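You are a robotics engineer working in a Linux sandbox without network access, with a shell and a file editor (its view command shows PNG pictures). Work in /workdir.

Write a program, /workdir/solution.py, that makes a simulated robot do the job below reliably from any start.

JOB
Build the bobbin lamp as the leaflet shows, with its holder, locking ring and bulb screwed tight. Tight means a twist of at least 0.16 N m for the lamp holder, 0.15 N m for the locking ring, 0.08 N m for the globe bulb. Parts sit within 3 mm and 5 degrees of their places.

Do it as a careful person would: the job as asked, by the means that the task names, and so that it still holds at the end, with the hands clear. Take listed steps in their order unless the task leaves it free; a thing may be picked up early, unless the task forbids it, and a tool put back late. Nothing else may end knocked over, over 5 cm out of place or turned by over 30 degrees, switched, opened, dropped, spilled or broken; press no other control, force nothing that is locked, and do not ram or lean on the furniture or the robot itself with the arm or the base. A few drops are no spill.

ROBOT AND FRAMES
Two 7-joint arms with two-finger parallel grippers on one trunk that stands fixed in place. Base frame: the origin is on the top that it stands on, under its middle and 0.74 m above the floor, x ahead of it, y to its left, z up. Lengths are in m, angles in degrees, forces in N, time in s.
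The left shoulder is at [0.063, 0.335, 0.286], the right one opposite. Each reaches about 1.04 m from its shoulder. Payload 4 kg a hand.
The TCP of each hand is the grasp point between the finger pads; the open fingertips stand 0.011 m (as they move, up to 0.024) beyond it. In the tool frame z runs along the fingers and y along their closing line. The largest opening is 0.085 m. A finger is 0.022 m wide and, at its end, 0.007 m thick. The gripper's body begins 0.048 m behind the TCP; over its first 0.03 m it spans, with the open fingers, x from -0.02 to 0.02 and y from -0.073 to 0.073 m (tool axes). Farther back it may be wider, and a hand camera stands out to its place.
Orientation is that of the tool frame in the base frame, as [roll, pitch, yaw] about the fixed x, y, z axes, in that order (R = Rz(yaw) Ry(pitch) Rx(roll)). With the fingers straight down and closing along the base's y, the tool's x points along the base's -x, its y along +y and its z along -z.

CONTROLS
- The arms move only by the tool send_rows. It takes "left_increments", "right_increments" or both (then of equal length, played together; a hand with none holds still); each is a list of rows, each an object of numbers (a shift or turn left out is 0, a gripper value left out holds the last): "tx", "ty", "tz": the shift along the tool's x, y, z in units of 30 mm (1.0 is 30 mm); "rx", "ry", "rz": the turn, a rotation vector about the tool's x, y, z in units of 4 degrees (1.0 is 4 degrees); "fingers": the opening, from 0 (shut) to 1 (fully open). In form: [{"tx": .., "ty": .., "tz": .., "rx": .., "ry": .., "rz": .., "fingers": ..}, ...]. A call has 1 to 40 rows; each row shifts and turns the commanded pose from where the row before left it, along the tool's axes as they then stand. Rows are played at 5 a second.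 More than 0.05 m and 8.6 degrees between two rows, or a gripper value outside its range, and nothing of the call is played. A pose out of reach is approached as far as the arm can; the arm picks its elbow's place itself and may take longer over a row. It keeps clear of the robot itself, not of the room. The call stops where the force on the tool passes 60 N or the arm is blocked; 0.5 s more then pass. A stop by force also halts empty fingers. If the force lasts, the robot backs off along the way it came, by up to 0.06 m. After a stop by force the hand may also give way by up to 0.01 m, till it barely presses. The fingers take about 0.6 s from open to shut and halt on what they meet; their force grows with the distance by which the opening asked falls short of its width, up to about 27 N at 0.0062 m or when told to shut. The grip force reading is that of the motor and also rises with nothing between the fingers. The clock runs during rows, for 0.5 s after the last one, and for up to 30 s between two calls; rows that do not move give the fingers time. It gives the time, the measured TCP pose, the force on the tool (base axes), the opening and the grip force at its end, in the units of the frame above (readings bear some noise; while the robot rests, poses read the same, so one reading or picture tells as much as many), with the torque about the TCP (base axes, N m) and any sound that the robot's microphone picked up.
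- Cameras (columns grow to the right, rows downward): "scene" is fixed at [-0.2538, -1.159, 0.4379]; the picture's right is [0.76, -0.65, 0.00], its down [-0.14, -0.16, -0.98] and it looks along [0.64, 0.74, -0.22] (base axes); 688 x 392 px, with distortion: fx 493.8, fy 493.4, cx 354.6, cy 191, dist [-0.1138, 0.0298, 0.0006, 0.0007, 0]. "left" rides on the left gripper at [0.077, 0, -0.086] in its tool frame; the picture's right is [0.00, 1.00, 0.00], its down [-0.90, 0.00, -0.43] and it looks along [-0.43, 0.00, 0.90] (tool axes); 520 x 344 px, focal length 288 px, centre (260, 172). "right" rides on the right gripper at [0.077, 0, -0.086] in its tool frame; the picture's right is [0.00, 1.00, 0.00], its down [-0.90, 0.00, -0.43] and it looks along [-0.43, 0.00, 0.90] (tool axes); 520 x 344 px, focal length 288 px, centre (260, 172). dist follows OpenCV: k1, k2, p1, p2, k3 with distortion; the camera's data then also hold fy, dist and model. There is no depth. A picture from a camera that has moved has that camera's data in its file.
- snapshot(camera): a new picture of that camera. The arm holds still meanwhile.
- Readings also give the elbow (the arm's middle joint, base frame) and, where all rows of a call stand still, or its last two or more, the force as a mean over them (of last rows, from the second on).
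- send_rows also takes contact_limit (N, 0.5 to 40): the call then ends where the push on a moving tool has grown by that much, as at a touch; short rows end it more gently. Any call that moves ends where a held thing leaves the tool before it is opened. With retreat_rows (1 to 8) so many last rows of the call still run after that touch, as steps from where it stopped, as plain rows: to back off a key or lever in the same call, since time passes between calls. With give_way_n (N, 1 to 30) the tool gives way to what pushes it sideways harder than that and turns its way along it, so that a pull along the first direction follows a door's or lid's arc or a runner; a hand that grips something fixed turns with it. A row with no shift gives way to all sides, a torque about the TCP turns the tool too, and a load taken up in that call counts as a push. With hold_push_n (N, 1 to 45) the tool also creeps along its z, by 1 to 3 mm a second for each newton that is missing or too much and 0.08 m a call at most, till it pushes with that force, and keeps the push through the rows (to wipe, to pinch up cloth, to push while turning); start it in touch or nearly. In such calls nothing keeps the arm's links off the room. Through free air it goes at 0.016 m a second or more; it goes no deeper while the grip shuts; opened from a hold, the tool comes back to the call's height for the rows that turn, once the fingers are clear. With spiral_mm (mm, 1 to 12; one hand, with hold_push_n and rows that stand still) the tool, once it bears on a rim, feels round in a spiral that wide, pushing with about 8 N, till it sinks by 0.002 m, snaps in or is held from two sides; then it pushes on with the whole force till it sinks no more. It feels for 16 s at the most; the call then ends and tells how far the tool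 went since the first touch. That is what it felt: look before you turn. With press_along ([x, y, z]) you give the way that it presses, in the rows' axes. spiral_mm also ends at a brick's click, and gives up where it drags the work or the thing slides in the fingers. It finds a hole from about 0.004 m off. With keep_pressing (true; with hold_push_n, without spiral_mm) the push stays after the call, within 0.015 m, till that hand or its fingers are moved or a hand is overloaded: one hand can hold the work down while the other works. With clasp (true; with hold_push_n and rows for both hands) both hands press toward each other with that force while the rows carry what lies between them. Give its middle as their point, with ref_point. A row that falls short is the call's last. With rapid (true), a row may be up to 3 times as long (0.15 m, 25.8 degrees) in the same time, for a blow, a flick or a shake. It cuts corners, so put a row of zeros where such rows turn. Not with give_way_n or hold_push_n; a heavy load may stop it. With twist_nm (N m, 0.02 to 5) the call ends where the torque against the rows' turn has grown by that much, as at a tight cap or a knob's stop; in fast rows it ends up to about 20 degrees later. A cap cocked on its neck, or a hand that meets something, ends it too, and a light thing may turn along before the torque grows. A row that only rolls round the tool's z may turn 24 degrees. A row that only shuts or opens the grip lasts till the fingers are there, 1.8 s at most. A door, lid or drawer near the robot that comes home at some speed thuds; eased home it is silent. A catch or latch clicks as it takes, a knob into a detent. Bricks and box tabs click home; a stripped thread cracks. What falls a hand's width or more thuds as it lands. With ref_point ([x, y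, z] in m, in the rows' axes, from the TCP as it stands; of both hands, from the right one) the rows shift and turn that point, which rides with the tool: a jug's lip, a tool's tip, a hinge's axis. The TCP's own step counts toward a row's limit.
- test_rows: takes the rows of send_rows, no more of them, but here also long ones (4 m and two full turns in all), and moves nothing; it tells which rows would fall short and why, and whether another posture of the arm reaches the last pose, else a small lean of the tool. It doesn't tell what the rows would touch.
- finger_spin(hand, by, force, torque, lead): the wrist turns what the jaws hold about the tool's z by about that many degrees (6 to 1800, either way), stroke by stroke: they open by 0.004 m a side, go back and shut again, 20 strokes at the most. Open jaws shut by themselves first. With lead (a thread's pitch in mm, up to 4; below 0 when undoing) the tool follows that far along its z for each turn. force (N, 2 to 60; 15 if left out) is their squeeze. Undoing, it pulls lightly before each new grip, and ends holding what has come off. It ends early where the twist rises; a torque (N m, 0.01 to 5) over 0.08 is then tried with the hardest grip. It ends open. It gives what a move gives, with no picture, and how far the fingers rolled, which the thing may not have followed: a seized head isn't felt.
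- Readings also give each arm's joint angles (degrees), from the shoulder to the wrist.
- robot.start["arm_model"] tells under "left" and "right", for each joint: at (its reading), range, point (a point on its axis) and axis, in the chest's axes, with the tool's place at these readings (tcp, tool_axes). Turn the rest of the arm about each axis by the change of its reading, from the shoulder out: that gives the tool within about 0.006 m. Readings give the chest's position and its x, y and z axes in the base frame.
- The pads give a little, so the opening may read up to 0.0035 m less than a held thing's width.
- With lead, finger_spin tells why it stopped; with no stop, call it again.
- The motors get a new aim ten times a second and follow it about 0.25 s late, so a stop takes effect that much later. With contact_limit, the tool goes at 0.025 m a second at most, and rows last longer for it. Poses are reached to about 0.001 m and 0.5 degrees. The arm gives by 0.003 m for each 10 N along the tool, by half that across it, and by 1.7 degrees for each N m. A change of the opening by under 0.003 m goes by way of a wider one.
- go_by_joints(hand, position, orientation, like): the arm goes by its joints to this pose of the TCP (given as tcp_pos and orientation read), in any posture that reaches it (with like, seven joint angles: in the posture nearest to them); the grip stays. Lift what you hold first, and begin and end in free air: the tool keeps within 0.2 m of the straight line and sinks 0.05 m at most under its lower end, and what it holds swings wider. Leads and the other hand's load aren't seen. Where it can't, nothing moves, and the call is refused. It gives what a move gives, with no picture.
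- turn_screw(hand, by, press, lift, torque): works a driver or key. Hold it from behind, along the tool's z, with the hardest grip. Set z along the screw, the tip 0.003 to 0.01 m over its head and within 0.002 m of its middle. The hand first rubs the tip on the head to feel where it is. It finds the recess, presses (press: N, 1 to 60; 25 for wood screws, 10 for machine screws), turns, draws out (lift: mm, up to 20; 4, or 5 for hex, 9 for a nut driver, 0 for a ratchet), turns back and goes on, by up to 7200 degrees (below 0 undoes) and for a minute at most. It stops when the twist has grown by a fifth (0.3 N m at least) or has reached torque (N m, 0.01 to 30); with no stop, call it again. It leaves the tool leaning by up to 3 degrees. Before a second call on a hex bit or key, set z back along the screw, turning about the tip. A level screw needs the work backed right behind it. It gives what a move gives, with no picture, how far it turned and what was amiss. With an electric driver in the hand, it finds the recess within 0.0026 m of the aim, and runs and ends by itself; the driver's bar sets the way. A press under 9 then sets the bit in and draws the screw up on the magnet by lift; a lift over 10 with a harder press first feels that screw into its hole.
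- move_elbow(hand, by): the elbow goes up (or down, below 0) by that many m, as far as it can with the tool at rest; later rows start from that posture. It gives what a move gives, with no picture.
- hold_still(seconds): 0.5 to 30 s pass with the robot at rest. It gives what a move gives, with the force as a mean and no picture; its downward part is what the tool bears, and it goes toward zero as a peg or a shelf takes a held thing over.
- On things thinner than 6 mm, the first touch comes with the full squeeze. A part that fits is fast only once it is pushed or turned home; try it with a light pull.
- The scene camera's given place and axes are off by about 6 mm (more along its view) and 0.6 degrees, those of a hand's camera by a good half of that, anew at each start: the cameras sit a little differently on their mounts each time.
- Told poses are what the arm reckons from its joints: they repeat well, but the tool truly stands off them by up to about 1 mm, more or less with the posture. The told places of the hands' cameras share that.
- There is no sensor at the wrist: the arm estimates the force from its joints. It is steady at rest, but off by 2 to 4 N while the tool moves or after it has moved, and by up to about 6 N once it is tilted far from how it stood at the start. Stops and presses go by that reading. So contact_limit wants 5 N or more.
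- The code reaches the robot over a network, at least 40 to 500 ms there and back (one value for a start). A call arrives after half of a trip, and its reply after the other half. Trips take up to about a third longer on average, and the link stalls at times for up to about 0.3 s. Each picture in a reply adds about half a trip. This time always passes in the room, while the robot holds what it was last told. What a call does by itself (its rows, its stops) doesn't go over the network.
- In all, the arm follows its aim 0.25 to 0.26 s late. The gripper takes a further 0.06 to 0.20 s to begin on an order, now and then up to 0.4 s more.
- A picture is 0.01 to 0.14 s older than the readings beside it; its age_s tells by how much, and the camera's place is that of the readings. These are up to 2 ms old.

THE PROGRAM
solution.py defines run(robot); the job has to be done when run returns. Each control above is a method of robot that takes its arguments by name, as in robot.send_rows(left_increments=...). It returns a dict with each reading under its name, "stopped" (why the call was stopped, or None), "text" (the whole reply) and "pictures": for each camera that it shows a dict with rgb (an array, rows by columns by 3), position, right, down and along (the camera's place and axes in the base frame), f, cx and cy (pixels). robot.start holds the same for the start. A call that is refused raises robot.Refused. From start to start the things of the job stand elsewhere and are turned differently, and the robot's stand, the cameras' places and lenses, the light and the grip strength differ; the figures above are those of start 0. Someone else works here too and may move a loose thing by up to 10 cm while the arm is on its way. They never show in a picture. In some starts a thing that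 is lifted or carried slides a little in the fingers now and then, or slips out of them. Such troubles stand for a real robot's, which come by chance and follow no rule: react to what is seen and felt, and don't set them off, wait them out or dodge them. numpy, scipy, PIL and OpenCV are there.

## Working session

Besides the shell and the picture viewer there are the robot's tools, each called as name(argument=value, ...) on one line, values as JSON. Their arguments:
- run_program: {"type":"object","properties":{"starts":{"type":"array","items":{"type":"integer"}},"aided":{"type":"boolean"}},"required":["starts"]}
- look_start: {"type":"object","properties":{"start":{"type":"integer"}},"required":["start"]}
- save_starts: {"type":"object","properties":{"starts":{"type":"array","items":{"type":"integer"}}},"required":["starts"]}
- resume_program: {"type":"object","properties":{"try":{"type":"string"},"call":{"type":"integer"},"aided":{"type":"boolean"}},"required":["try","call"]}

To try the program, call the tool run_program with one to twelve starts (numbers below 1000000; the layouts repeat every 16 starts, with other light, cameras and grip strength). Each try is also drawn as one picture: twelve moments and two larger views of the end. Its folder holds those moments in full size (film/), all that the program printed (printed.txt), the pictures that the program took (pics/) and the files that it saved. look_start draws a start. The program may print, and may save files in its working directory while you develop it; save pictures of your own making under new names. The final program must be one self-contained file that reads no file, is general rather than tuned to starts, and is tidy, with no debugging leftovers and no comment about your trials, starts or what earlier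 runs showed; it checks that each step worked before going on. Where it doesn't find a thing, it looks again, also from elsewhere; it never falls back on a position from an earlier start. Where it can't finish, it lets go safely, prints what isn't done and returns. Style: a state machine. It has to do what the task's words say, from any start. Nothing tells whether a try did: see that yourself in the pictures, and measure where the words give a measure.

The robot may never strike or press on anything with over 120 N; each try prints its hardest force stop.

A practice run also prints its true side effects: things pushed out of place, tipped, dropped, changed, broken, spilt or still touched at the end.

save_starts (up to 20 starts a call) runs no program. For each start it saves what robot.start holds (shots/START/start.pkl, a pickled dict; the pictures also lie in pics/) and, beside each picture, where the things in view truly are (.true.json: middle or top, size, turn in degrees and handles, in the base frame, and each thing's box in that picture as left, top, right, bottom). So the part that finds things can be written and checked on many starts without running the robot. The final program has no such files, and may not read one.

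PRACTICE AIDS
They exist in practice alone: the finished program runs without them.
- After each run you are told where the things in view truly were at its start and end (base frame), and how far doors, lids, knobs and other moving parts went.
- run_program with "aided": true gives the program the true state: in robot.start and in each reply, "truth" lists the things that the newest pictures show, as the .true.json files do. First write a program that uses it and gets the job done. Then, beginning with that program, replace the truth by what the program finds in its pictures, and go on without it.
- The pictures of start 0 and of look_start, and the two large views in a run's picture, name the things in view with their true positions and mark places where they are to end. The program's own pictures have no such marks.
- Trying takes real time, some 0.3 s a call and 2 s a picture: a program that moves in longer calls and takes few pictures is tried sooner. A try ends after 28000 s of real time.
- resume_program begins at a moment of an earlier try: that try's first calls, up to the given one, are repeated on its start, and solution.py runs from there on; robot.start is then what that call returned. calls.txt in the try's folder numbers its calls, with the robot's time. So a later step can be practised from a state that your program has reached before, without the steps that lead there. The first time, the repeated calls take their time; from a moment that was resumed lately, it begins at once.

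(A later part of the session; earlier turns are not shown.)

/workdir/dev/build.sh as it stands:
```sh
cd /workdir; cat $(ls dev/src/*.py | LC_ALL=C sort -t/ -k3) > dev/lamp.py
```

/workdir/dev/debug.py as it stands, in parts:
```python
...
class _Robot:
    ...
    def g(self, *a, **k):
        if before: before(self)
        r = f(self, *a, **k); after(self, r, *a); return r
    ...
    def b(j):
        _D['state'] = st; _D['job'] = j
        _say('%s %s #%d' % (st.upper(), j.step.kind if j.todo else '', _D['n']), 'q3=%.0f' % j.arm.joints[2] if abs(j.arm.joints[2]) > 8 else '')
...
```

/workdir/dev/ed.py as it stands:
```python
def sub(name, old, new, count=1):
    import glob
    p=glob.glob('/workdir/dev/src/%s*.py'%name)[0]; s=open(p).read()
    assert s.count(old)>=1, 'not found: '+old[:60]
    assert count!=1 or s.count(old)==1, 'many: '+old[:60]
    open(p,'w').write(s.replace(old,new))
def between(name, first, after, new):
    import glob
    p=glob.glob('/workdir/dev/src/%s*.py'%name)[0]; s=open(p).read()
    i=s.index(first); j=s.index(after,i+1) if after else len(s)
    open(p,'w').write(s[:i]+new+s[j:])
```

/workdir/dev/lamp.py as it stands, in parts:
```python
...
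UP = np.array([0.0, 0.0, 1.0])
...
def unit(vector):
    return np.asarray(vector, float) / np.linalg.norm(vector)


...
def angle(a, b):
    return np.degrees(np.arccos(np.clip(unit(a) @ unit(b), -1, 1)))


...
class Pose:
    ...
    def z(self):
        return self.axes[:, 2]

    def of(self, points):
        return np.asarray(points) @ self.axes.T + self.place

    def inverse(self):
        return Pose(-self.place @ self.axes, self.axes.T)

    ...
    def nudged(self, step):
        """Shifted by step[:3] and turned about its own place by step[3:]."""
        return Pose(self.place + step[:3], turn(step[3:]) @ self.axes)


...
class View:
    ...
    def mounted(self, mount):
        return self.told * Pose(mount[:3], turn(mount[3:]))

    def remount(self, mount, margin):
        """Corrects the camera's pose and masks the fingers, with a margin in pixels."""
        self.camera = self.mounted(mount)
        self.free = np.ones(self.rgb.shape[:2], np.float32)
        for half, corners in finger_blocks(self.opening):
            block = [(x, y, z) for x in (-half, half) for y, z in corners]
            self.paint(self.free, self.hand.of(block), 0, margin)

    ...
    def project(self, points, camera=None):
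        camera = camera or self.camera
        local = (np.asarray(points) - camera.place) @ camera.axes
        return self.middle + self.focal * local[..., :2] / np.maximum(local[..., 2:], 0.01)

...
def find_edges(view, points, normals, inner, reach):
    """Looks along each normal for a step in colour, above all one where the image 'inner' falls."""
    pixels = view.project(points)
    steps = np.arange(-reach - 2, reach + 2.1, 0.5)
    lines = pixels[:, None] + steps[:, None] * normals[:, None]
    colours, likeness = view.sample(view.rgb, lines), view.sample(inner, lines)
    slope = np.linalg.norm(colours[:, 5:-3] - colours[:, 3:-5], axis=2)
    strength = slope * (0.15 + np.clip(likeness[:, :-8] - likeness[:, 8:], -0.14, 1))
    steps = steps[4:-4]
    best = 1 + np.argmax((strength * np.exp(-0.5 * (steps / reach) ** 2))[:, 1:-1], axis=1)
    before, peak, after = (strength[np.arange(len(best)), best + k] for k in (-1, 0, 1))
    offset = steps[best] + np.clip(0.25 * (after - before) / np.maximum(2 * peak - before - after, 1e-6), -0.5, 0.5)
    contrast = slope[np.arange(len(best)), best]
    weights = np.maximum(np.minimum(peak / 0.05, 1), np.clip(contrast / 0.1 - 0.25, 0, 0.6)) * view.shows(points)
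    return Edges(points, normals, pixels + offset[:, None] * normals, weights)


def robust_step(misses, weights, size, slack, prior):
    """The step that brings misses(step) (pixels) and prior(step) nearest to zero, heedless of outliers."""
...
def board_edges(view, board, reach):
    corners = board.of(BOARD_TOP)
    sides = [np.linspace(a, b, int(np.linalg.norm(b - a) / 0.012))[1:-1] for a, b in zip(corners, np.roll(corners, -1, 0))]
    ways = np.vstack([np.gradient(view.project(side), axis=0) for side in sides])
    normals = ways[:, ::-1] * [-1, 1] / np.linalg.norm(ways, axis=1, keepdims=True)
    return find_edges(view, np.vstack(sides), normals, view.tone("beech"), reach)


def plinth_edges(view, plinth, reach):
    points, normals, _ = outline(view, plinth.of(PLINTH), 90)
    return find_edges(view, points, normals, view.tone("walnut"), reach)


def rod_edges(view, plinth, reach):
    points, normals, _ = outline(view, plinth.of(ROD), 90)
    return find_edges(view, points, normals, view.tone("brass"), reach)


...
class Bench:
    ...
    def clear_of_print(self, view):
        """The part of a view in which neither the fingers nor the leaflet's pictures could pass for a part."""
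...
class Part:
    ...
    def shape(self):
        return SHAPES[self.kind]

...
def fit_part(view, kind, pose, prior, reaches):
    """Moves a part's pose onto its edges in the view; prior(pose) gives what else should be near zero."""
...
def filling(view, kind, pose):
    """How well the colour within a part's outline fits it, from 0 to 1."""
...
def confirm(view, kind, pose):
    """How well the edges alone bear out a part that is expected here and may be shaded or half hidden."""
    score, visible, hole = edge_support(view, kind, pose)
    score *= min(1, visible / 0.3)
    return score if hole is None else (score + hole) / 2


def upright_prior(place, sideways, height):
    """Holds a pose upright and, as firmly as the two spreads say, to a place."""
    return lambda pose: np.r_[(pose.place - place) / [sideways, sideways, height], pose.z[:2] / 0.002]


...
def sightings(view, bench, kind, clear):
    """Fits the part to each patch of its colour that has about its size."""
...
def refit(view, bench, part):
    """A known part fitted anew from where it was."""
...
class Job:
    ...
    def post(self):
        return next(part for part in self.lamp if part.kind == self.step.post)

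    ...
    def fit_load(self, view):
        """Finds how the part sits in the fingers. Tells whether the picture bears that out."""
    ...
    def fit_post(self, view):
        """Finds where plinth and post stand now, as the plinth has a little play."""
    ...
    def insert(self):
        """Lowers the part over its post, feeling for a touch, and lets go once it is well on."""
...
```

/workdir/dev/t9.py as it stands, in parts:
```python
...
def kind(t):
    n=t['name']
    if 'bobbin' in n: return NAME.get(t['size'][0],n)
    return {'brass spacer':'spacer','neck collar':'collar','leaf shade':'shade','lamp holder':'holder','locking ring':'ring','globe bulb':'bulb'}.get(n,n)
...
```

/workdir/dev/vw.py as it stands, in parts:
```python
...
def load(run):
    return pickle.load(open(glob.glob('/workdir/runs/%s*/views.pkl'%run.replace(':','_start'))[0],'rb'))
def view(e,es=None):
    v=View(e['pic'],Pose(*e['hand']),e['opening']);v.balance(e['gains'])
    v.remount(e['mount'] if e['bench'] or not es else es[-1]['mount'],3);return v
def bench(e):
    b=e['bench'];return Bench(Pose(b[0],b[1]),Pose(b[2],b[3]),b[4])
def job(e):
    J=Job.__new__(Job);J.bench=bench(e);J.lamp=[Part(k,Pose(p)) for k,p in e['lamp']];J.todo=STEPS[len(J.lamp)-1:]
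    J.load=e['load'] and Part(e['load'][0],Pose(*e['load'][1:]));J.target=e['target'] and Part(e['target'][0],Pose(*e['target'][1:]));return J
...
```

```bash
cd /workdir && cat > dev/t10.py <<'EOF'
# errors of the in-hand and post estimates against the truth, per start
from t9 import *
import lamp as L
def one(run):
    rows=[];es=load(run);p0=next(e for e in es if e['bench'])['bench'][2]
    for e in es:
        if e['state']!='carry' or e['kind'] in('shade','ring','bulb'): continue
        v=view(e);J=job(e);k=e['kind'];before=(v.hand*J.load.pose).place
        tp=[t for t in e['truth'] if 'plinth' in t['name']];tl_=[t for t in e['truth'] if kind(t)==k and t['centre'][2]>.19]
        if not tp or not tl_: continue
        tp=np.array(tp[0]['centre']);tl_=np.array(tl_[0]['centre'])
        J.fit_load(v);ld=(v.hand*J.load.pose).place;post=J.post;J.fit_post(v)
        tip=fit_part(v,'rod',post.pose,upright_prior(post.pose.place,0.002,0.0001),(5,3,2,2)).place
        rows.append(np.r_[before-tl_,ld-tl_,(J.post.pose.place-tp)[:2],(tip-tp)[:2]]*1e3)
    r=np.array(rows);f=lambda a:'('+','.join('%4.1f'%x for x in a)+')';m=np.median(r,0)
    rel=lambda a,b:f(np.median(r[:,a:a+2]-r[:,b:b+2],0))+'±'+f((r[:,a:a+2]-r[:,b:b+2]).std(0))
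    return '%s grasp%s load%s post%s tip%s | load-post %s load-tip %s grasp-tip %s'%(run,f(m[:3]),f(m[3:6]),f(m[6:8]),f(m[8:]),rel(3,6),rel(3,8),rel(0,8))
if __name__=='__main__':
    from multiprocessing import Pool
    for l in Pool(2).imap(one,sys.argv[1:]): print(l)
EOF
python dev/t10.py $(for s in 16 18 19 20 21 22 23 24 25 27 29; do echo 022:$s; done)
```

```text
022:16 grasp(-0.7,-1.5,-0.1) load(-1.0,-1.1,-0.0) post(-0.3,-1.0) tip( 0.2,-0.8) | load-post (-0.5,-0.2)±( 0.9, 0.5) load-tip (-0.9,-0.2)±( 1.1, 0.6) grasp-tip (-0.5,-0.7)±( 0.9, 0.6)
022:18 grasp(-0.9,-1.3, 0.4) load(-1.5,-0.9, 0.3) post(-0.7,-1.0) tip(-0.8,-0.9) | load-post (-1.0, 0.1)±( 1.3, 1.4) load-tip (-0.7, 0.0)±( 1.2, 1.3) grasp-tip (-0.5,-0.3)±( 0.6, 0.4)
022:19 grasp( 0.3,-1.1, 0.1) load( 0.2,-0.7, 0.2) post( 1.1,-0.6) tip( 0.8,-0.6) | load-post (-1.3,-0.2)±( 0.7, 0.5) load-tip (-1.0,-0.1)±( 0.7, 0.4) grasp-tip (-0.7,-0.5)±( 0.8, 0.5)
022:20 grasp( 1.1,-1.3, 0.4) load( 0.8,-1.2, 0.5) post( 1.1,-1.1) tip( 1.3,-0.9) | load-post (-0.3,-0.2)±( 0.5, 0.3) load-tip (-0.1,-0.2)±( 0.6, 0.3) grasp-tip (-0.1,-0.4)±( 0.7, 0.3)
022:21 grasp(-0.4,-1.0, 0.3) load(-0.9,-0.6, 0.4) post( 0.4,-0.5) tip( 0.4,-0.6) | load-post (-1.2,-0.1)±( 0.5, 0.3) load-tip (-1.2,-0.0)±( 0.5, 0.3) grasp-tip (-0.5,-0.4)±( 0.6, 0.4)
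022:22 grasp( 0.3,-1.0, 0.3) load(-0.0,-1.2, 0.2) post( 1.2,-1.4) tip( 0.8,-1.2) | load-post (-1.0, 0.1)±( 0.6, 0.4) load-tip (-0.8, 0.1)±( 0.6, 0.3) grasp-tip (-0.5, 0.3)±( 0.4, 0.3)
022:23 grasp( 0.3, 0.4, 0.3) load( 0.0, 0.4, 0.4) post( 0.8, 0.5) tip( 0.9, 0.5) | load-post (-0.6, 0.2)±( 0.9, 0.4) load-tip (-1.0, 0.2)±( 1.0, 0.6) grasp-tip (-0.7, 0.1)±( 1.0, 0.6)
022:24 grasp(-0.3, 0.9, 0.3) load(-0.6, 0.5, 0.2) post(-0.0, 0.9) tip( 0.5, 0.9) | load-post (-0.9,-0.2)±( 0.7, 0.7) load-tip (-1.2,-0.2)±( 0.7, 0.7) grasp-tip (-0.9, 0.2)±( 0.7, 0.8)
022:25 grasp(-1.3, 1.3, 0.3) load(-1.4, 0.9, 0.9) post(-0.7, 0.9) tip(-0.8, 0.9) | load-post (-0.6,-0.3)±( 0.5, 0.4) load-tip (-0.5,-0.2)±( 0.6, 0.5) grasp-tip (-0.6, 0.3)±( 0.7, 0.6)
022:27 grasp(-0.6, 0.7, 0.6) load(-0.7, 0.3, 0.4) post( 0.0, 0.2) tip( 0.2, 0.3) | load-post (-0.6, 0.0)±( 0.4, 0.5) load-tip (-0.8, 0.0)±( 0.4, 0.7) grasp-tip (-0.7, 0.5)±( 0.4, 0.8)
022:29 grasp(-1.5, 1.0, 0.3) load(-1.1, 0.3, 0.3) post(-0.3, 0.6) tip(-0.0, 0.6) | load-post (-1.0,-0.2)±( 0.6, 0.4) load-tip (-1.5,-0.2)±( 0.6, 1.5) grasp-tip (-1.3, 0.6)±( 0.8, 2.0)
```

```bash
cd /workdir && grep -n "load True\|INSERT" runs/022_start19/log.txt | grep load | head -12 | cut -c1-120; SC=5 W=640 N=3 python dev/vw.py 022:19/$(grep "load True" runs/022_start19/log.txt | sed 's/.*#\([0-9]*\) load.*/\1/' | sed -n '2p;5p;12p' | paste -sd,)
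```

```text
17:   61    #28 load True s0.86 (-0.6,-0.4,15.3) a29 err(-0.9,0.4,0.2) tilt 2/2 w53.6
36:  101    #47 load True s0.72 (-2.6,-0.6,19.4) a-3 err(-0.6,-1.0,-0.1) tilt 3/3 w27.9
56:  138    #65 load True s0.69 (-0.2,-0.3,14.2) a20 err(1.4,-0.9,1.7) tilt 1/2 w49.1
74:  168    #84 load True s0.73 (-1.3,-0.6,18.2) a-3 err(0.2,-0.5,-0.4) tilt 3/2 w27.3
93:  202    #102 load True s0.80 (-0.2,-0.6,15.0) a-1 err(0.2,-0.4,-0.0) tilt 1/1 w46.0
112:  235    #120 load True s0.79 (-1.1,-0.7,18.7) a8 err(-0.1,-1.3,0.3) tilt 2/3 w27.9
131:  286    #138 load True s0.75 (-0.4,-0.5,15.2) a-9 err(-0.5,-0.7,-0.4) tilt 0/3 w41.2
149:  322    #156 load True s0.83 (-2.1,-0.7,18.7) a8 err(-0.6,-0.6,-0.0) tilt 2/1 w27.9
168:  357    #174 load True s0.80 (0.1,-0.6,16.9) a-10 err(0.5,-0.8,0.2) tilt 1/2 w37.6
187:  386    #193 load True s0.92 (1.4,-0.7,21.8) a19 err(0.5,-1.0,0.3) tilt 1/1 w22.1
206:  431    #211 load True s0.73 (0.4,-0.5,30.7) a-0 err(0.3,-0.7,0.9) tilt 1/0 w27.3
229:  569    #235 load True s0.83 (-22.1,-85.3,48.9) a-30 err(0.8,-0.0,0.2) tilt 2/2 w5.3
```

View /workdir/pics/a.png

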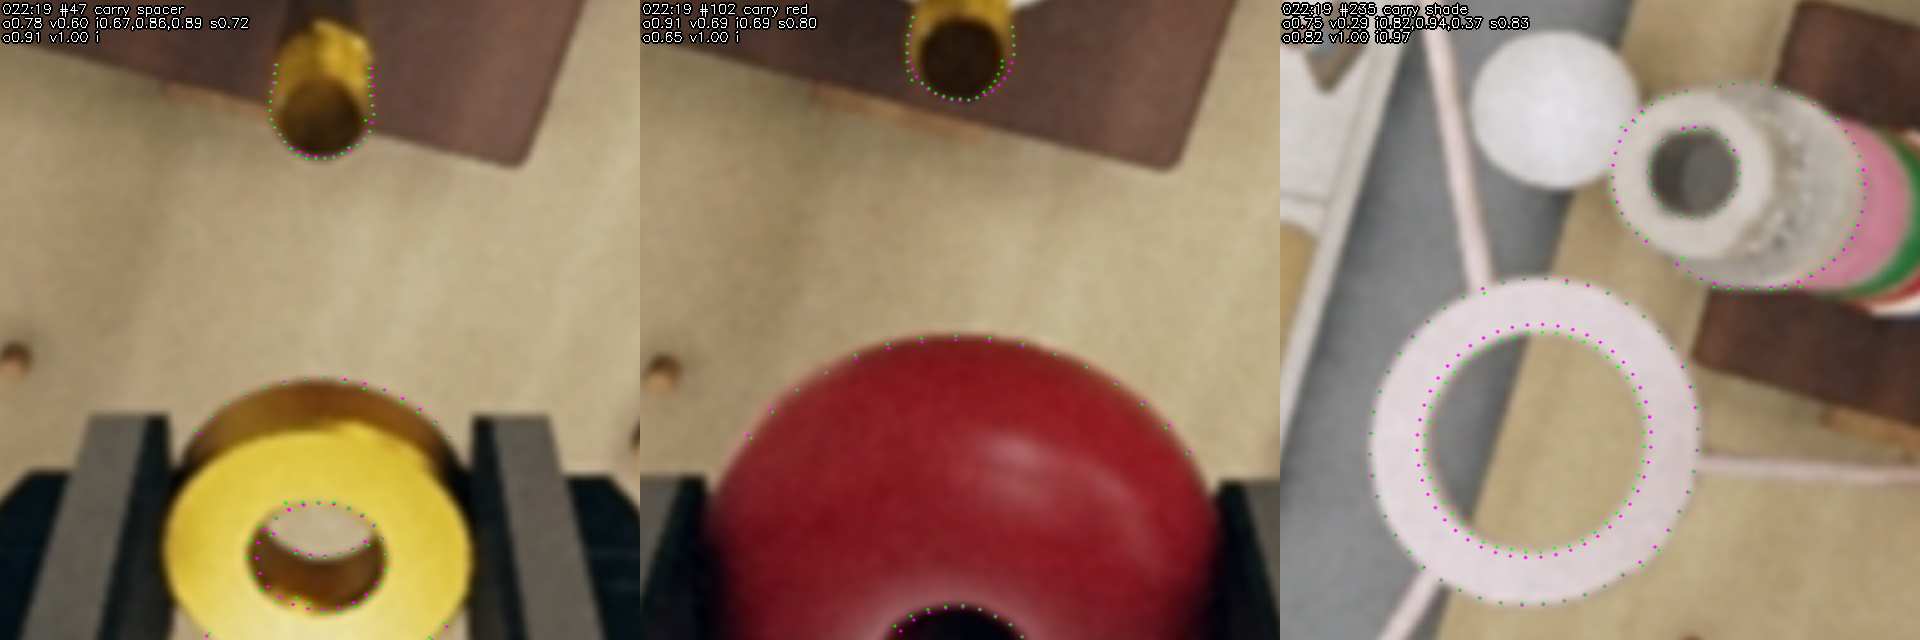

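```bash
cd /workdir && cat > dev/t11.py <<'EOF'
# calibration with edge-bias terms; then the relative error of load and post
from t9 import *
def calibrate2(views, board, plinth, mount):
    stiffness = 0.5 / np.array([0.003, 0.003, 0.006, 0.007, 0.007, 0.007]);bias=np.zeros(3)
    for reach in (3, 2, 2):
        found = []
        for view in views:
            view.remount(mount, reach + 2)
            found += [(view, 0, board_edges(view, board, reach)), (view, 1, plinth_edges(view, plinth, reach)),(view, 2, rod_edges(view, plinth, reach))]
        def moved(step):
            return [body.nudged(np.array([x, y, 0, 0, 0, yaw])) for body, (x, y, yaw) in ((board, step[6:9]), (plinth, step[9:12]))]
        def misses(step):
            shifts = [new * old.inverse() for new, old in zip(moved(step), (board, plinth))]
            return np.concatenate([edges.misses(view.project(shifts[min(k,1)].of(edges.points), view.mounted(mount + step[:6])))+step[12+k] for view, k, edges in found])
        weights = np.concatenate([edges.weights for _, _, edges in found])
        step = robust_step(misses, weights, 15, reach * 0.6, lambda s: np.r_[(mount + s[:6]) * stiffness, s[6:]])
        mount, (board, plinth) = mount + step[:6], moved(step)
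    return mount, board, plinth, step[12:], np.sqrt(np.average(np.minimum(misses(step)**2,1),weights=weights))
f=lambda a:'('+','.join('%4.1f'%x for x in a)+')'
def one(run):
    es=load(run);first=next(e for e in es if e['bench']);b=bench(first)
    vs=[view(e,[first]) for e in es if e['state']=='survey']
    m,bo,pl,bias,rms=calibrate2(vs,b.board,b.plinth,first['mount'])
    rows=[]
    for e in es:
        if e['state']!='carry' or e['kind'] in('shade','ring','bulb'): continue
        v=view(e);v.remount(m,3);J=job(e);k=e['kind']
        tp=[t for t in e['truth'] if 'plinth' in t['name']];tl_=[t for t in e['truth'] if kind(t)==k and t['centre'][2]>.19]
        if not tp or not tl_: continue
        tp=np.array(tp[0]['centre']);tl_=np.array(tl_[0]['centre'])
        J.fit_load(v);P=v.hand*J.load.pose;ld=P.place;post=J.post;J.fit_post(v)
        fr=fit_part(v,k,P,lambda p:np.cross(P.z,p.z)/.01,(2,2,2,2)).place
        rows.append(np.r_[fr-tl_,ld-tl_,(J.post.pose.place-tp)[:2]]*1e3)
    r=np.array(rows);md=np.median(r,0)
    return '%s dmount%s bias%s rms %.2f free%s load%s post%s | load-post %s'%(run,f((m-first['mount'])*1e3),f(bias),rms,f(md[:3]),f(md[3:6]),f(md[6:8]),f(np.median(r[:,3:5]-r[:,6:8],0)))
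if __name__=='__main__':
    from multiprocessing import Pool
    for l in Pool(2).imap(one,sys.argv[1:]): print(l)
EOF
python dev/t11.py $(for s in 16 18 19 20 21 22 23 24 25 27 29; do echo 022:$s; done)
```

```text
022:16 dmount( 0.0,-0.1, 0.3,-0.3,-0.0,-0.0) bias( 0.0,-0.2,-0.3) rms 0.43 free(-0.6,-1.1,-0.0) load(-0.6,-1.1,-0.0) post(-0.4,-1.0) | load-post (-0.4,-0.2)
022:18 dmount( 0.1,-0.2, 0.1,-0.5,-0.1,-0.0) bias( 0.1,-0.2,-0.3) rms 0.41 free(-1.3,-0.9, 0.2) load(-1.3,-0.9, 0.2) post(-0.7,-1.1) | load-post (-0.8, 0.1)
022:19 dmount( 0.0,-0.2, 0.3,-0.6, 0.0,-0.1) bias(-0.0,-0.1,-0.3) rms 0.42 free( 0.3,-0.6,-0.1) load( 0.3,-0.6,-0.1) post( 1.1,-0.6) | load-post (-1.2,-0.2)
022:20 dmount(-0.0,-0.1, 0.2,-0.3, 0.1, 0.1) bias(-0.0,-0.0,-0.2) rms 0.37 free( 1.0,-1.1, 0.4) load( 1.0,-1.1, 0.4) post( 1.1,-1.1) | load-post (-0.3,-0.2)
022:21 dmount( 0.0,-0.2, 0.3,-0.4,-0.0,-0.0) bias(-0.0,-0.1,-0.3) rms 0.37 free(-0.8,-0.6, 0.3) load(-0.8,-0.6, 0.3) post( 0.4,-0.5) | load-post (-1.2,-0.1)
022:22 dmount( 0.0,-0.1, 0.3,-0.3, 0.0,-0.0) bias(-0.0,-0.1,-0.3) rms 0.39 free( 0.1,-1.2, 0.2) load( 0.1,-1.2, 0.2) post( 1.2,-1.4) | load-post (-0.9, 0.2)
022:23 dmount( 0.0,-0.1, 0.2,-0.3,-0.0, 0.0) bias(-0.0,-0.1,-0.2) rms 0.38 free( 0.1, 0.5, 0.3) load( 0.1, 0.5, 0.3) post( 0.8, 0.5) | load-post (-0.6, 0.2)
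022:24 dmount(-0.0,-0.1, 0.2,-0.4, 0.2,-0.1) bias( 0.0,-0.2,-0.3) rms 0.41 free(-0.5, 0.5, 0.0) load(-0.5, 0.5, 0.0) post(-0.0, 0.9) | load-post (-0.7,-0.2)
022:25 dmount( 0.0,-0.2, 0.6,-0.4,-0.1, 0.0) bias(-0.2,-0.1,-0.2) rms 0.38 free(-1.4, 0.9, 0.5) load(-1.4, 0.9, 0.5) post(-0.7, 0.9) | load-post (-0.6,-0.2)
022:27 dmount(-0.0,-0.1,-0.0,-0.3, 0.1, 0.1) bias( 0.0,-0.0,-0.3) rms 0.38 free(-0.7, 0.3, 0.4) load(-0.7, 0.3, 0.4) post( 0.0, 0.2) | load-post (-0.6, 0.1)
022:29 dmount( 0.0,-0.2, 0.1,-0.5, 0.0,-0.0) bias( 0.1,-0.2,-0.3) rms 0.42 free(-1.0, 0.3, 0.2) load(-1.0, 0.3, 0.2) post(-0.2, 0.6) | load-post (-0.9,-0.2)
```

```bash
cd /workdir && cat > dev/t12.py <<'EOF'
from t9 import *
f=lambda a:'('+','.join('%5.2f'%x for x in a)+')'
def one(run):
    es=load(run);first=next(e for e in es if e['bench']);b=bench(first);mount=first['mount'];board,plinth=b.board,b.plinth
    views=[view(e,[first]) for i,e in enumerate(es) if e['state']=='survey' or (e['state'] in('approach','close_in') and len(e['lamp'])<4)]
    found=[]
    for i,v in enumerate(views):
        found += [(v,i, 0, board_edges(v, board, 2)), (v,i, 1, plinth_edges(v, plinth, 2))]+([(v,i, 2, rod_edges(v, plinth, 2))] if i<7 else [])
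    n=len(views)
    def misses(s):
        out=[]
        for v,i,k,ed in found:
            body=(board,plinth)[min(k,1)];x,y,yaw=s[6:9] if k==0 else s[9:12]
            P=(body.nudged(np.array([x,y,0,0,0,yaw]))*body.inverse()).of(ed.points)
            q=(v.project(P,v.mounted(mount+s[:6]).nudged(s[20+6*i:26+6*i]))-v.middle)/v.focal
            q=q*(1+s[15]+s[16]*np.sum(q*q,1,keepdims=True))+s[17:19]
            out.append(ed.misses(q*v.focal+v.middle)+s[12+k])
        return np.concatenate(out)
    w=np.concatenate([ed.weights for *_,ed in found])
    s=robust_step(misses,w,20+6*n,1.0,lambda s:np.r_[s[:20],s[20:]*np.tile([1500]*3+[500]*3,n)])
    return '%s f%.1f dmount%s df%% %.2f k1 %.4f dc%s rms %.2f  views dz %s'%(run,views[0].focal,f(s[:6]*1e3),s[15]*100,s[16],f(s[17:19]*288),np.sqrt(np.average(np.minimum(misses(s)**2,1),weights=w)),f(s[20:].reshape(-1,6).std(0)*1e3))
if __name__=='__main__':
    from multiprocessing import Pool
    for l in Pool(2).imap(one,sys.argv[1:]): print(l)
EOF
python dev/t12.py $(for s in 16 18 19 20 22 24; do echo 022:$s; done); python - <<'EOF'
import sys;sys.path.insert(0,'/workdir/dev')
from vw import *
e=load('022:19')[20];print({k:v for k,v in e['pic'].items() if k!='rgb'});print([t for t in e['truth'] if 'plinth' in t['name'] or 'shade' in t['name']])
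EOF
```

```text
022:16 f288.0 dmount(-0.06,-0.02,-0.28,-0.30, 0.05,-0.02) df% 0.34 k1 -0.0009 dc(-0.13, 0.39) rms 0.41  views dz ( 0.16, 0.21, 0.15, 0.41, 0.54, 0.34)
022:18 f288.0 dmount( 0.04,-0.09, 0.21,-0.50,-1.37, 0.84) df% 0.06 k1 0.0019 dc(-0.20, 0.18) rms 0.37  views dz ( 0.11, 0.18, 0.20, 0.31, 0.52, 0.37)
022:19 f288.0 dmount( 0.02, 0.03,-0.53,-1.81,-0.17,-1.23) df% 0.26 k1 0.0016 dc(-0.18, 0.42) rms 0.39  views dz ( 0.13, 0.19, 0.13, 0.51, 0.59, 0.34)
022:20 f288.0 dmount(-0.26, 0.03,-1.10,-1.53, 0.15,-0.47) df% 0.37 k1 0.0013 dc(-0.19, 0.36) rms 0.35  views dz ( 0.10, 0.15, 0.14, 0.31, 0.25, 0.27)
022:22 f288.0 dmount(-0.04,-0.05,-0.92,-0.43, 0.10,-1.35) df% 0.40 k1 0.0020 dc(-0.02, 0.01) rms 0.36  views dz ( 0.07, 0.24, 0.16, 0.60, 0.50, 0.40)
022:24 f288.0 dmount(-0.33, 0.20,-0.59,-0.23,-0.21,-1.18) df% 0.45 k1 -0.0011 dc(-0.53, 0.27) rms 0.37  views dz ( 0.17, 0.21, 0.21, 0.34, 0.55, 0.48)
{'position': array([ 0.6128, -0.0988,  0.2929]), 'right': array([ 0.8646, -0.5024,  0.0051]), 'down': array([-0.3579, -0.6087,  0.7081]), 'along': array([-0.3526, -0.614 , -0.7062]), 'f': 288.0, 'cx': 260.0, 'cy': 172.0, 'age_s': 0.11}
[{'name': 'leaf shade', 'centre': [0.937, -0.203, 0.061], 'size': [0.17, 0.17, 0.101], 'yaw': -88.0, 'tilt': 0, 'foot_top_z': [0.011, 0.112]}, {'name': 'lamp plinth', 'centre': [0.58, -0.151, 0.103], 'size': [0.12, 0.12, 0.182], 'yaw': 0.0, 'tilt': 0, 'foot_top_z': [0.012, 0.194]}]
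```

```bash
cd /workdir && cat > dev/t13.py <<'EOF'
# load-post error in the frame of the camera's heading, grouped
from t9 import *
def one(run):
    rows=[]
    for e in load(run):
        if e['state']!='carry': continue
        v=view(e);J=job(e);k=e['kind']
        tp=[t for t in e['truth'] if 'plinth' in t['name']];tl_=[t for t in e['truth'] if kind(t)==k and t['centre'][2]>.19]
        if not tp or not tl_: continue
        J.fit_load(v);P=v.hand*J.load.pose;J.fit_post(v)
        d=(P.of([0,0,-.015 if k=='bulb' else 0])-tl_[0]['centre'])-np.r_[(J.post.pose.place-tp[0]['centre'])[:2],0]
        h=unit(v.hand.axes[:,0]*[1,1,0]);s=np.cross(UP,h)
        if k=='shade': s=s*np.sign(s@(P.place-v.hand.place))
        rows.append((k,-np.degrees(np.arctan2(J.load.pose.z[0],-J.load.pose.z[2])),d@h*1e3,d@s*1e3,d[2]*1e3,d[0]*1e3,d[1]*1e3,np.degrees(np.arctan2(h[1],h[0]))))
    return rows
if __name__=='__main__':
    from multiprocessing import Pool
    R=sum(Pool(2).map(one,sys.argv[1:]),[]);g={}
    for r in R: g.setdefault(('bob' if r[0] in('blue','cream','red','green','pink') else r[0],-1 if r[1]<-15 else 1 if r[1]>15 else 0),[]).append(r[1:])
    for k in sorted(g):
        a=np.array(g[k]);print(k,len(a),'alpha %.0f'%a[:,0].mean(),'toward cam/side/up',np.median(a[:,1:4],0).round(1),'sd',a[:,1:4].std(0).round(1),'xy',np.median(a[:,4:6],0).round(1),'head',a[:,6].mean().round(),a[:,6].std().round())
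EOF
python dev/t13.py $(for s in 16 18 19 20 21 22 23 24 25 27 29; do echo 022:$s; done) 021:16 021:17
```

```text
('bob', -1) 16 alpha -28 toward cam/side/up [ 0.2 -0.1  1.1] sd [0.5 0.4 0.9] xy [0.2 0. ] head 22.0 34.0
('bob', 0) 36 alpha -3 toward cam/side/up [-0.8  0.1  0.8] sd [0.7 0.4 0.8] xy [-0.8 -0.2] head 15.0 0.0
('bob', 1) 13 alpha 28 toward cam/side/up [-0.1  0.   1. ] sd [1.8 0.3 0.8] xy [-0.4  0.4] head 7.0 57.0
('bulb', 0) 7 alpha 0 toward cam/side/up [-0.5 -0.1  1.5] sd [0.3 0.3 0.3] xy [-0.4 -0.1] head 18.0 44.0
('bulb', 1) 4 alpha 35 toward cam/side/up [-0.5 -0.   1.6] sd [0.3 0.7 0.4] xy [-0.1  0.3] head -75.0 0.0
('collar', 0) 11 alpha 2 toward cam/side/up [-1.1  0.2  0.3] sd [0.4 0.3 0.5] xy [-1.  -0.1] head 15.0 0.0
('collar', 1) 2 alpha 19 toward cam/side/up [-0.6  0.   0.5] sd [0.1 0.2 0.2] xy [-0.3 -0.5] head 60.0 0.0
('holder', -1) 3 alpha -26 toward cam/side/up [-0.   0.4 -0.3] sd [0.6 0.4 0.1] xy [0.  0.7] head 15.0 0.0
('holder', 0) 9 alpha -1 toward cam/side/up [-0.6  0.1  0.2] sd [0.6 0.4 0.4] xy [-0.6 -0.1] head 15.0 0.0
('holder', 1) 1 alpha 93 toward cam/side/up [1.2 0.2 1.1] sd [0. 0. 0.] xy [ 0.2 -1.2] head -92.0 0.0
('ring', -1) 2 alpha -21 toward cam/side/up [ 0.  -0.   0.4] sd [0.  0.3 0.8] xy [0.1 0.1] head 46.0 31.0
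('ring', 0) 14 alpha -3 toward cam/side/up [-0.7  0.2  0.9] sd [0.3 0.4 0.5] xy [-0.5 -0. ] head 14.0 24.0
('ring', 1) 1 alpha 19 toward cam/side/up [-0.6  0.3  0.8] sd [0. 0. 0.] xy [-0.   0.6] head -60.0 0.0
('shade', -1) 16 alpha -37 toward cam/side/up [-0.4  0.2  0.3] sd [0.7 0.6 0.9] xy [-0.1 -0.1] head 35.0 41.0
('spacer', -1) 1 alpha -24 toward cam/side/up [-1.2 -0.2 -1.1] sd [0. 0. 0.] xy [-1.2 -0.3] head 0.0 0.0
('spacer', 0) 45 alpha 2 toward cam/side/up [-1.1  0.3  0.2] sd [0.5 0.4 0.4] xy [-1.1 -0.1] head 16.0 6.0
('spacer', 1) 6 alpha 19 toward cam/side/up [-0.8  0.   0.9] sd [0.5 0.4 0.4] xy [-0.4 -0.6] head 60.0 0.0
```

```bash
cd /workdir && for s in 20 21 22 24 29; do echo "$s: $(grep 'seen False' runs/022_start$s/log.txt | cut -c1-75 | sed 's/^ *[0-9]* *//' | head -6 | tr '\n' ';')"; done; cut -c1-150 runs/022_start22/log.txt | awk '/CHOOSE ring/{f=1} f' | grep "plan\|FAILED\|SEARCH\|shut" | head -12; grep -h "heard" runs/022_start2[19]/log.txt | cut -c1-260; grep -B3 -A3 "NO PLAN" runs/022_start29/log.txt | cut -c1-150
```

```text
20: #165 seen False (245,-67,23) s0.66 err(2.8,5.6,0.5) tilt 0/0;#168 seen False (232,-106,22) s0.72 err(0.9,-0.6,0.2) tilt 0/0;
21: #57 seen False (220,-167,23) s0.54 err(0.3,-0.3,0.6) tilt 0/0;
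22: #246 seen False (683,-27,16) s0.36 err(1.0,-0.7,0.3) tilt 18/32;#251 seen False (683,-26,19) s0.40 err(1.4,0.2,3.3) tilt 16/32;#256 seen False (684,-26,21) s0.37 err(1.8,0.2,5.4) tilt 21/32;#259 seen False (684,-26,21) s0.37 err(1.8,0.2,5.4) tilt 21/32;#273 seen False (683,-27,17) s0.40 err(1.1,-0.7,0.9) tilt 12/32;#277 seen False (683,-26,20) s0.35 err(1.2,-0.2,3.7) tilt 16/32;
24: #271 seen False (634,-349,53) s0.75 err(-0.1,0.9,0.1) tilt 0/0;
29: #231 seen False (887,-248,61) s0.61 err(5.1,-8.2,-0.7) tilt 0/0;#234 seen False (887,-248,61) s0.61 err(14.1,-21.2,0.3) tilt 0/0;
  512    plan a-30 roll29 held(0.0,0.0,19.3) way(0.0,0.0,1.0)
  517    plan a-10 roll15 held(0.0,0.0,19.3) way(0.0,0.0,1.0)
  523    plan a-20 roll4 held(-3.0,0.0,19.3) way(0.0,0.0,1.0)
  529    plan a-20 roll-7 held(-3.0,0.0,19.3) way(0.0,0.0,1.0)
  535 SEARCH ring #259 
  567    plan a-40 roll20 held(0.0,0.0,19.3) way(0.0,0.0,1.0)
  573    plan a-10 roll15 held(0.0,0.0,19.3) way(0.0,0.0,1.0)
  576    plan a-20 roll4 held(-3.0,0.0,19.3) way(0.0,0.0,1.0)
  583    plan a-20 roll-7 held(-3.0,0.0,19.3) way(0.0,0.0,1.0)
  589 SEARCH ring #285 
  623    plan a-40 roll30 held(-6.0,0.0,19.3) way(0.0,0.0,1.0)
  629    plan a-10 roll15 held(0.0,0.0,19.3) way(0.0,0.0,1.0)
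   80    #33 send_rows (579.3,-152.7,148.4) F (1.6,-1.5,-1.5) w66.7 q (18,40,-0,79,0,60,-4) heard: thud 
   68    #34 send_rows (576.9,-141.7,196.1) F (0.4,-1.8,-1.1) w66.5 q (38,55,-12,63,52,97,47) heard: thud 
  132    #74 sits True (0.4,-0.3,0.4) o0.70 v1.00 f1.00
  132 CHOOSE spacer #74 q3=-13
  132 APPROACH spacer #74 q3=-13
  132    NO PLAN
  132   !! FAILED no free grasp, looking again
  132 SEARCH spacer #74 q3=-13
  135 CHOOSE spacer #76 q3=-17
```

```bash
cd /workdir && SC=3 W=330 N=6 python dev/vw.py 022:26/55,57 022:22/246,251,259,273 && cp pics/a.png /tmp/a1.png && SC=1 W=0 N=4 python dev/vw.py 022:29/33,36,231,234 && python - <<'EOF'
import cv2,numpy as np
a=cv2.imread('/tmp/a1.png');b=cv2.imread('/workdir/pics/a.png');b=cv2.resize(b,(a.shape[1],b.shape[0]*a.shape[1]//b.shape[1]))
cv2.imwrite('/workdir/pics/a.png',np.vstack([a,b]))
EOF
sed -n 17,32p runs/022_start29/log.txt | cut -c1-150
```

```text
   59    #28 load True s0.72 (0.7,0.1,12.1) a52 err(-0.9,1.2,2.2) tilt 2/6 w52.1
   59    post (579.9,-150.3) err(-0.1,0.7)
   59 INSERT blue #28 q3=-12
   62    #30 bring (0.4,-0.2,-0.0) to 207.0 F (0.0,-1.5,-0.5)
   64    #31 bring (-0.2,-0.1,-0.2) to 199.0 F (0.3,-1.9,0.6)
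   66    #32 send_rows (576.9,-141.6,196.2) F (1.1,-1.7,-1.7) w52.1 q (38,55,-12,63,52,97,47) stopped in row 5: TOUCH 
   67    #33 send_rows (576.9,-141.6,196.2) F (0.9,-1.1,-0.7) w52.1 q (38,55,-12,63,52,97,47) stopped in row 3: TOUCH 
   67    open at (-0.5,-0.2,188.3) F (0.9,-1.1,-0.7)
   68    #34 send_rows (576.9,-141.7,196.1) F (0.4,-1.8,-1.1) w66.5 q (38,55,-12,63,52,97,47) heard: thud 
   68 CHECK blue #34 q3=-12
   70    #36 sits False (0.0,0.0,0.0) o0.00 v0.00 f0.00
   74    #38 sits True (-0.9,-0.0,0.5) o0.71 v1.00 f1.00
   74 CHOOSE spacer #38 q3=-15
   74 APPROACH spacer #38 q3=-15
   74    plan a-0 roll12 held(0.0,0.0,19.4) way(0.0,0.0,1.0)
   78    #40 seen True (449,-276,24) s0.78 err(-1.2,0.2,-0.1) tilt 0/0
```

View /workdir/pics/a.png

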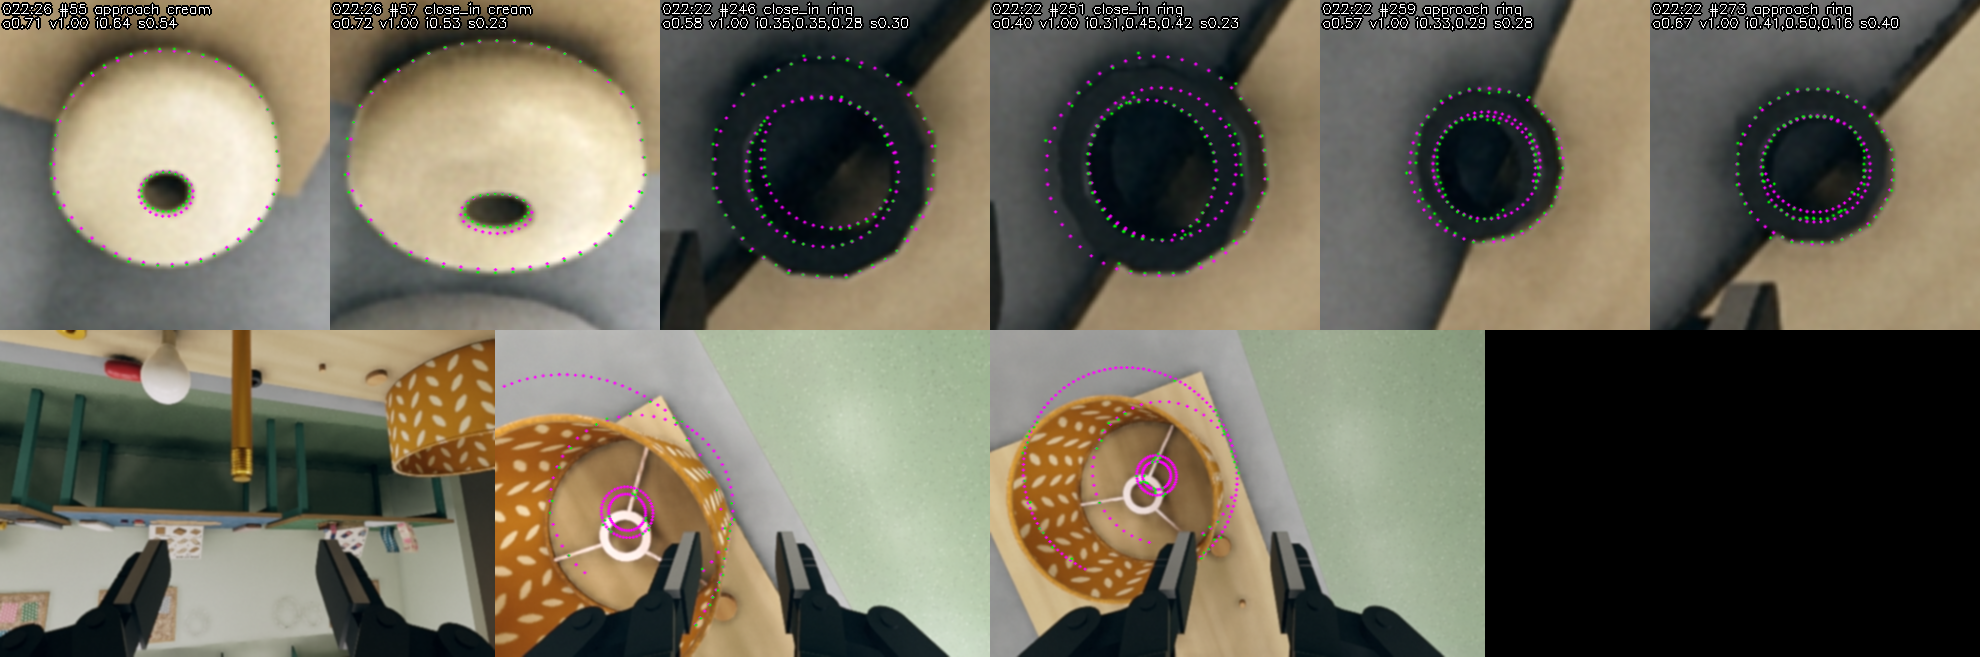

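```bash
cd /workdir && cat > dev/t14.py <<'EOF'
# refit and sightings of the step's kind in given views
from t9 import *
for arg in sys.argv[1:]:
    run,ns=arg.split('/');es=load(run)
    for e in es:
        if str(e['n']) not in ns.split(','):continue
        v=view(e,es);J=job(e);k=e['kind'];ts=[t for t in e['truth'] if kind(t)==k]
        def d(p):
            t=min(ts,key=lambda t:np.linalg.norm(p.pose.place-t['centre']))
            return '%.2f c%.2f f%.2f %s %.0f/%d'%(p.score,confirm(v,k,p.pose),filling(v,k,p.pose),((p.pose.place-t['centre'])*1e3).round(),angle(p.pose.z,UP),t['tilt'])
        print(run,e['n'],k,'refit',d(refit(v,J.bench,J.target)),'| seen',[d(p) for p in sightings(v,J.bench,k,J.bench.clear_of_print(v)) if p.score>.1 or k=='shade'])
EOF
A="022:22/244,246,249,251,254,256,259,273,277 022:29/231,234 022:26/57"; python dev/t14.py $A
cat > /tmp/e4.py <<'EOF'
import sys; sys.path.insert(0,'/workdir/dev')
from ed import *
sub('c_view','''    strength = slope *''','''    slope /= np.sqrt(np.clip((colours[:, 8:] + colours[:, :-8]).mean(axis=2) / 1.6, 0.15, 1))
    strength = slope *''')
EOF
python /tmp/e4.py; sh dev/build.sh; echo; python dev/t14.py $A
```

```text
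022:22 244 ring refit 0.36 c0.53 f1.00 [ 1. -1.  0.] 18/32 | seen []
022:22 246 ring refit 0.30 c0.47 f1.00 [ 0. -2. -0.] 26/32 | seen ['0.14 c0.40 f1.00 [-39. -43.  36.] 32/32']
022:22 249 ring refit 0.40 c0.60 f1.00 [1. 0. 3.] 16/32 | seen ['0.13 c0.23 f1.00 [-46. -56.  39.] 30/32']
022:22 251 ring refit 0.23 c0.42 f1.00 [3. 1. 6.] 35/32 | seen ['0.16 c0.47 f1.00 [-54. -64.  14.] 46/32']
022:22 254 ring refit 0.37 c0.59 f1.00 [2. 0. 5.] 21/32 | seen ['0.13 c0.56 f0.63 [-72. -53.  36.] 51/32']
022:22 256 ring refit 0.23 c0.39 f1.00 [ 1. -0.  3.] 17/32 | seen []
022:22 259 ring refit 0.28 c0.45 f1.00 [ 2. -1.  4.] 23/32 | seen ['0.12 c0.54 f0.63 [-81. -54.  39.] 61/32']
022:22 273 ring refit 0.40 c0.58 f1.00 [ 1. -1.  1.] 12/32 | seen []
022:22 277 ring refit 0.21 c0.42 f1.00 [3. 1. 7.] 32/32 | seen ['0.17 c0.47 f1.00 [-54. -65.  14.] 46/32']
022:29 231 shade refit 0.09 c0.17 f1.00 [ 21. -21.   1.] 0/0 | seen ['0.61 c0.75 f1.00 [ 5. -8. -1.] 0/0']
022:29 234 shade refit 0.05 c0.12 f1.00 [ 13. -21.   1.] 0/0 | seen ['0.14 c0.25 f1.00 [ 5.  6. 16.] 12/0']
022:26 57 cream refit 0.23 c0.63 f0.46 [ 0. -0.  1.] 0/0 | seen ['0.14 c0.36 f0.66 [ 0. -1.  6.] 46/0']

022:22 244 ring refit 0.48 c0.68 f1.00 [ 1. -1.  1.] 18/32 | seen ['0.12 c0.29 f0.96 [ -78. -112.   30.] 0/32']
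022:22 246 ring refit 0.38 c0.57 f1.00 [ 0. -1.  1.] 24/32 | seen ['0.18 c0.51 f1.00 [-54. -62.  15.] 57/32']
022:22 249 ring refit 0.43 c0.62 f1.00 [1. 0. 3.] 17/32 | seen ['0.22 c0.42 f1.00 [-46. -57.  39.] 31/32', '0.13 c0.33 f0.86 [-87. -96.  41.] 39/32']
022:22 251 ring refit 0.36 c0.62 f1.00 [2. 1. 5.] 33/32 | seen ['0.15 c0.43 f1.00 [-54. -64.  14.] 48/32']
022:22 254 ring refit 0.54 c0.79 f1.00 [2. 0. 5.] 20/32 | seen ['0.12 c0.63 f0.56 [-75. -52.  35.] 49/32', '0.14 c0.38 f0.92 [ -93. -106.   39.] 37/32']
022:22 256 ring refit 0.27 c0.45 f1.00 [ 1. -1.  1.] 30/32 | seen []
022:22 259 ring refit 0.39 c0.59 f1.00 [ 2. -1.  3.] 17/32 | seen ['0.11 c0.60 f0.54 [-81. -53.  38.] 60/32']
022:22 273 ring refit 0.49 c0.69 f1.00 [ 1. -1.  0.] 15/32 | seen ['0.16 c0.37 f0.99 [ -72. -101.   39.] 27/32']
022:22 277 ring refit 0.31 c0.59 f1.00 [3. 1. 7.] 32/32 | seen []
022:29 231 shade refit 0.10 c0.17 f1.00 [ 21. -21.   0.] 0/0 | seen ['0.61 c0.75 f1.00 [ 5. -8. -1.] 0/0']
022:29 234 shade refit 0.07 c0.15 f1.00 [ 12. -20.   2.] 0/0 | seen ['0.16 c0.29 f1.00 [ 6.  6. 16.] 13/0']
022:26 57 cream refit 0.25 c0.65 f0.46 [ 0. -0.  1.] 0/0 | seen ['0.15 c0.37 f0.65 [ 0. -0.  5.] 46/0']
```

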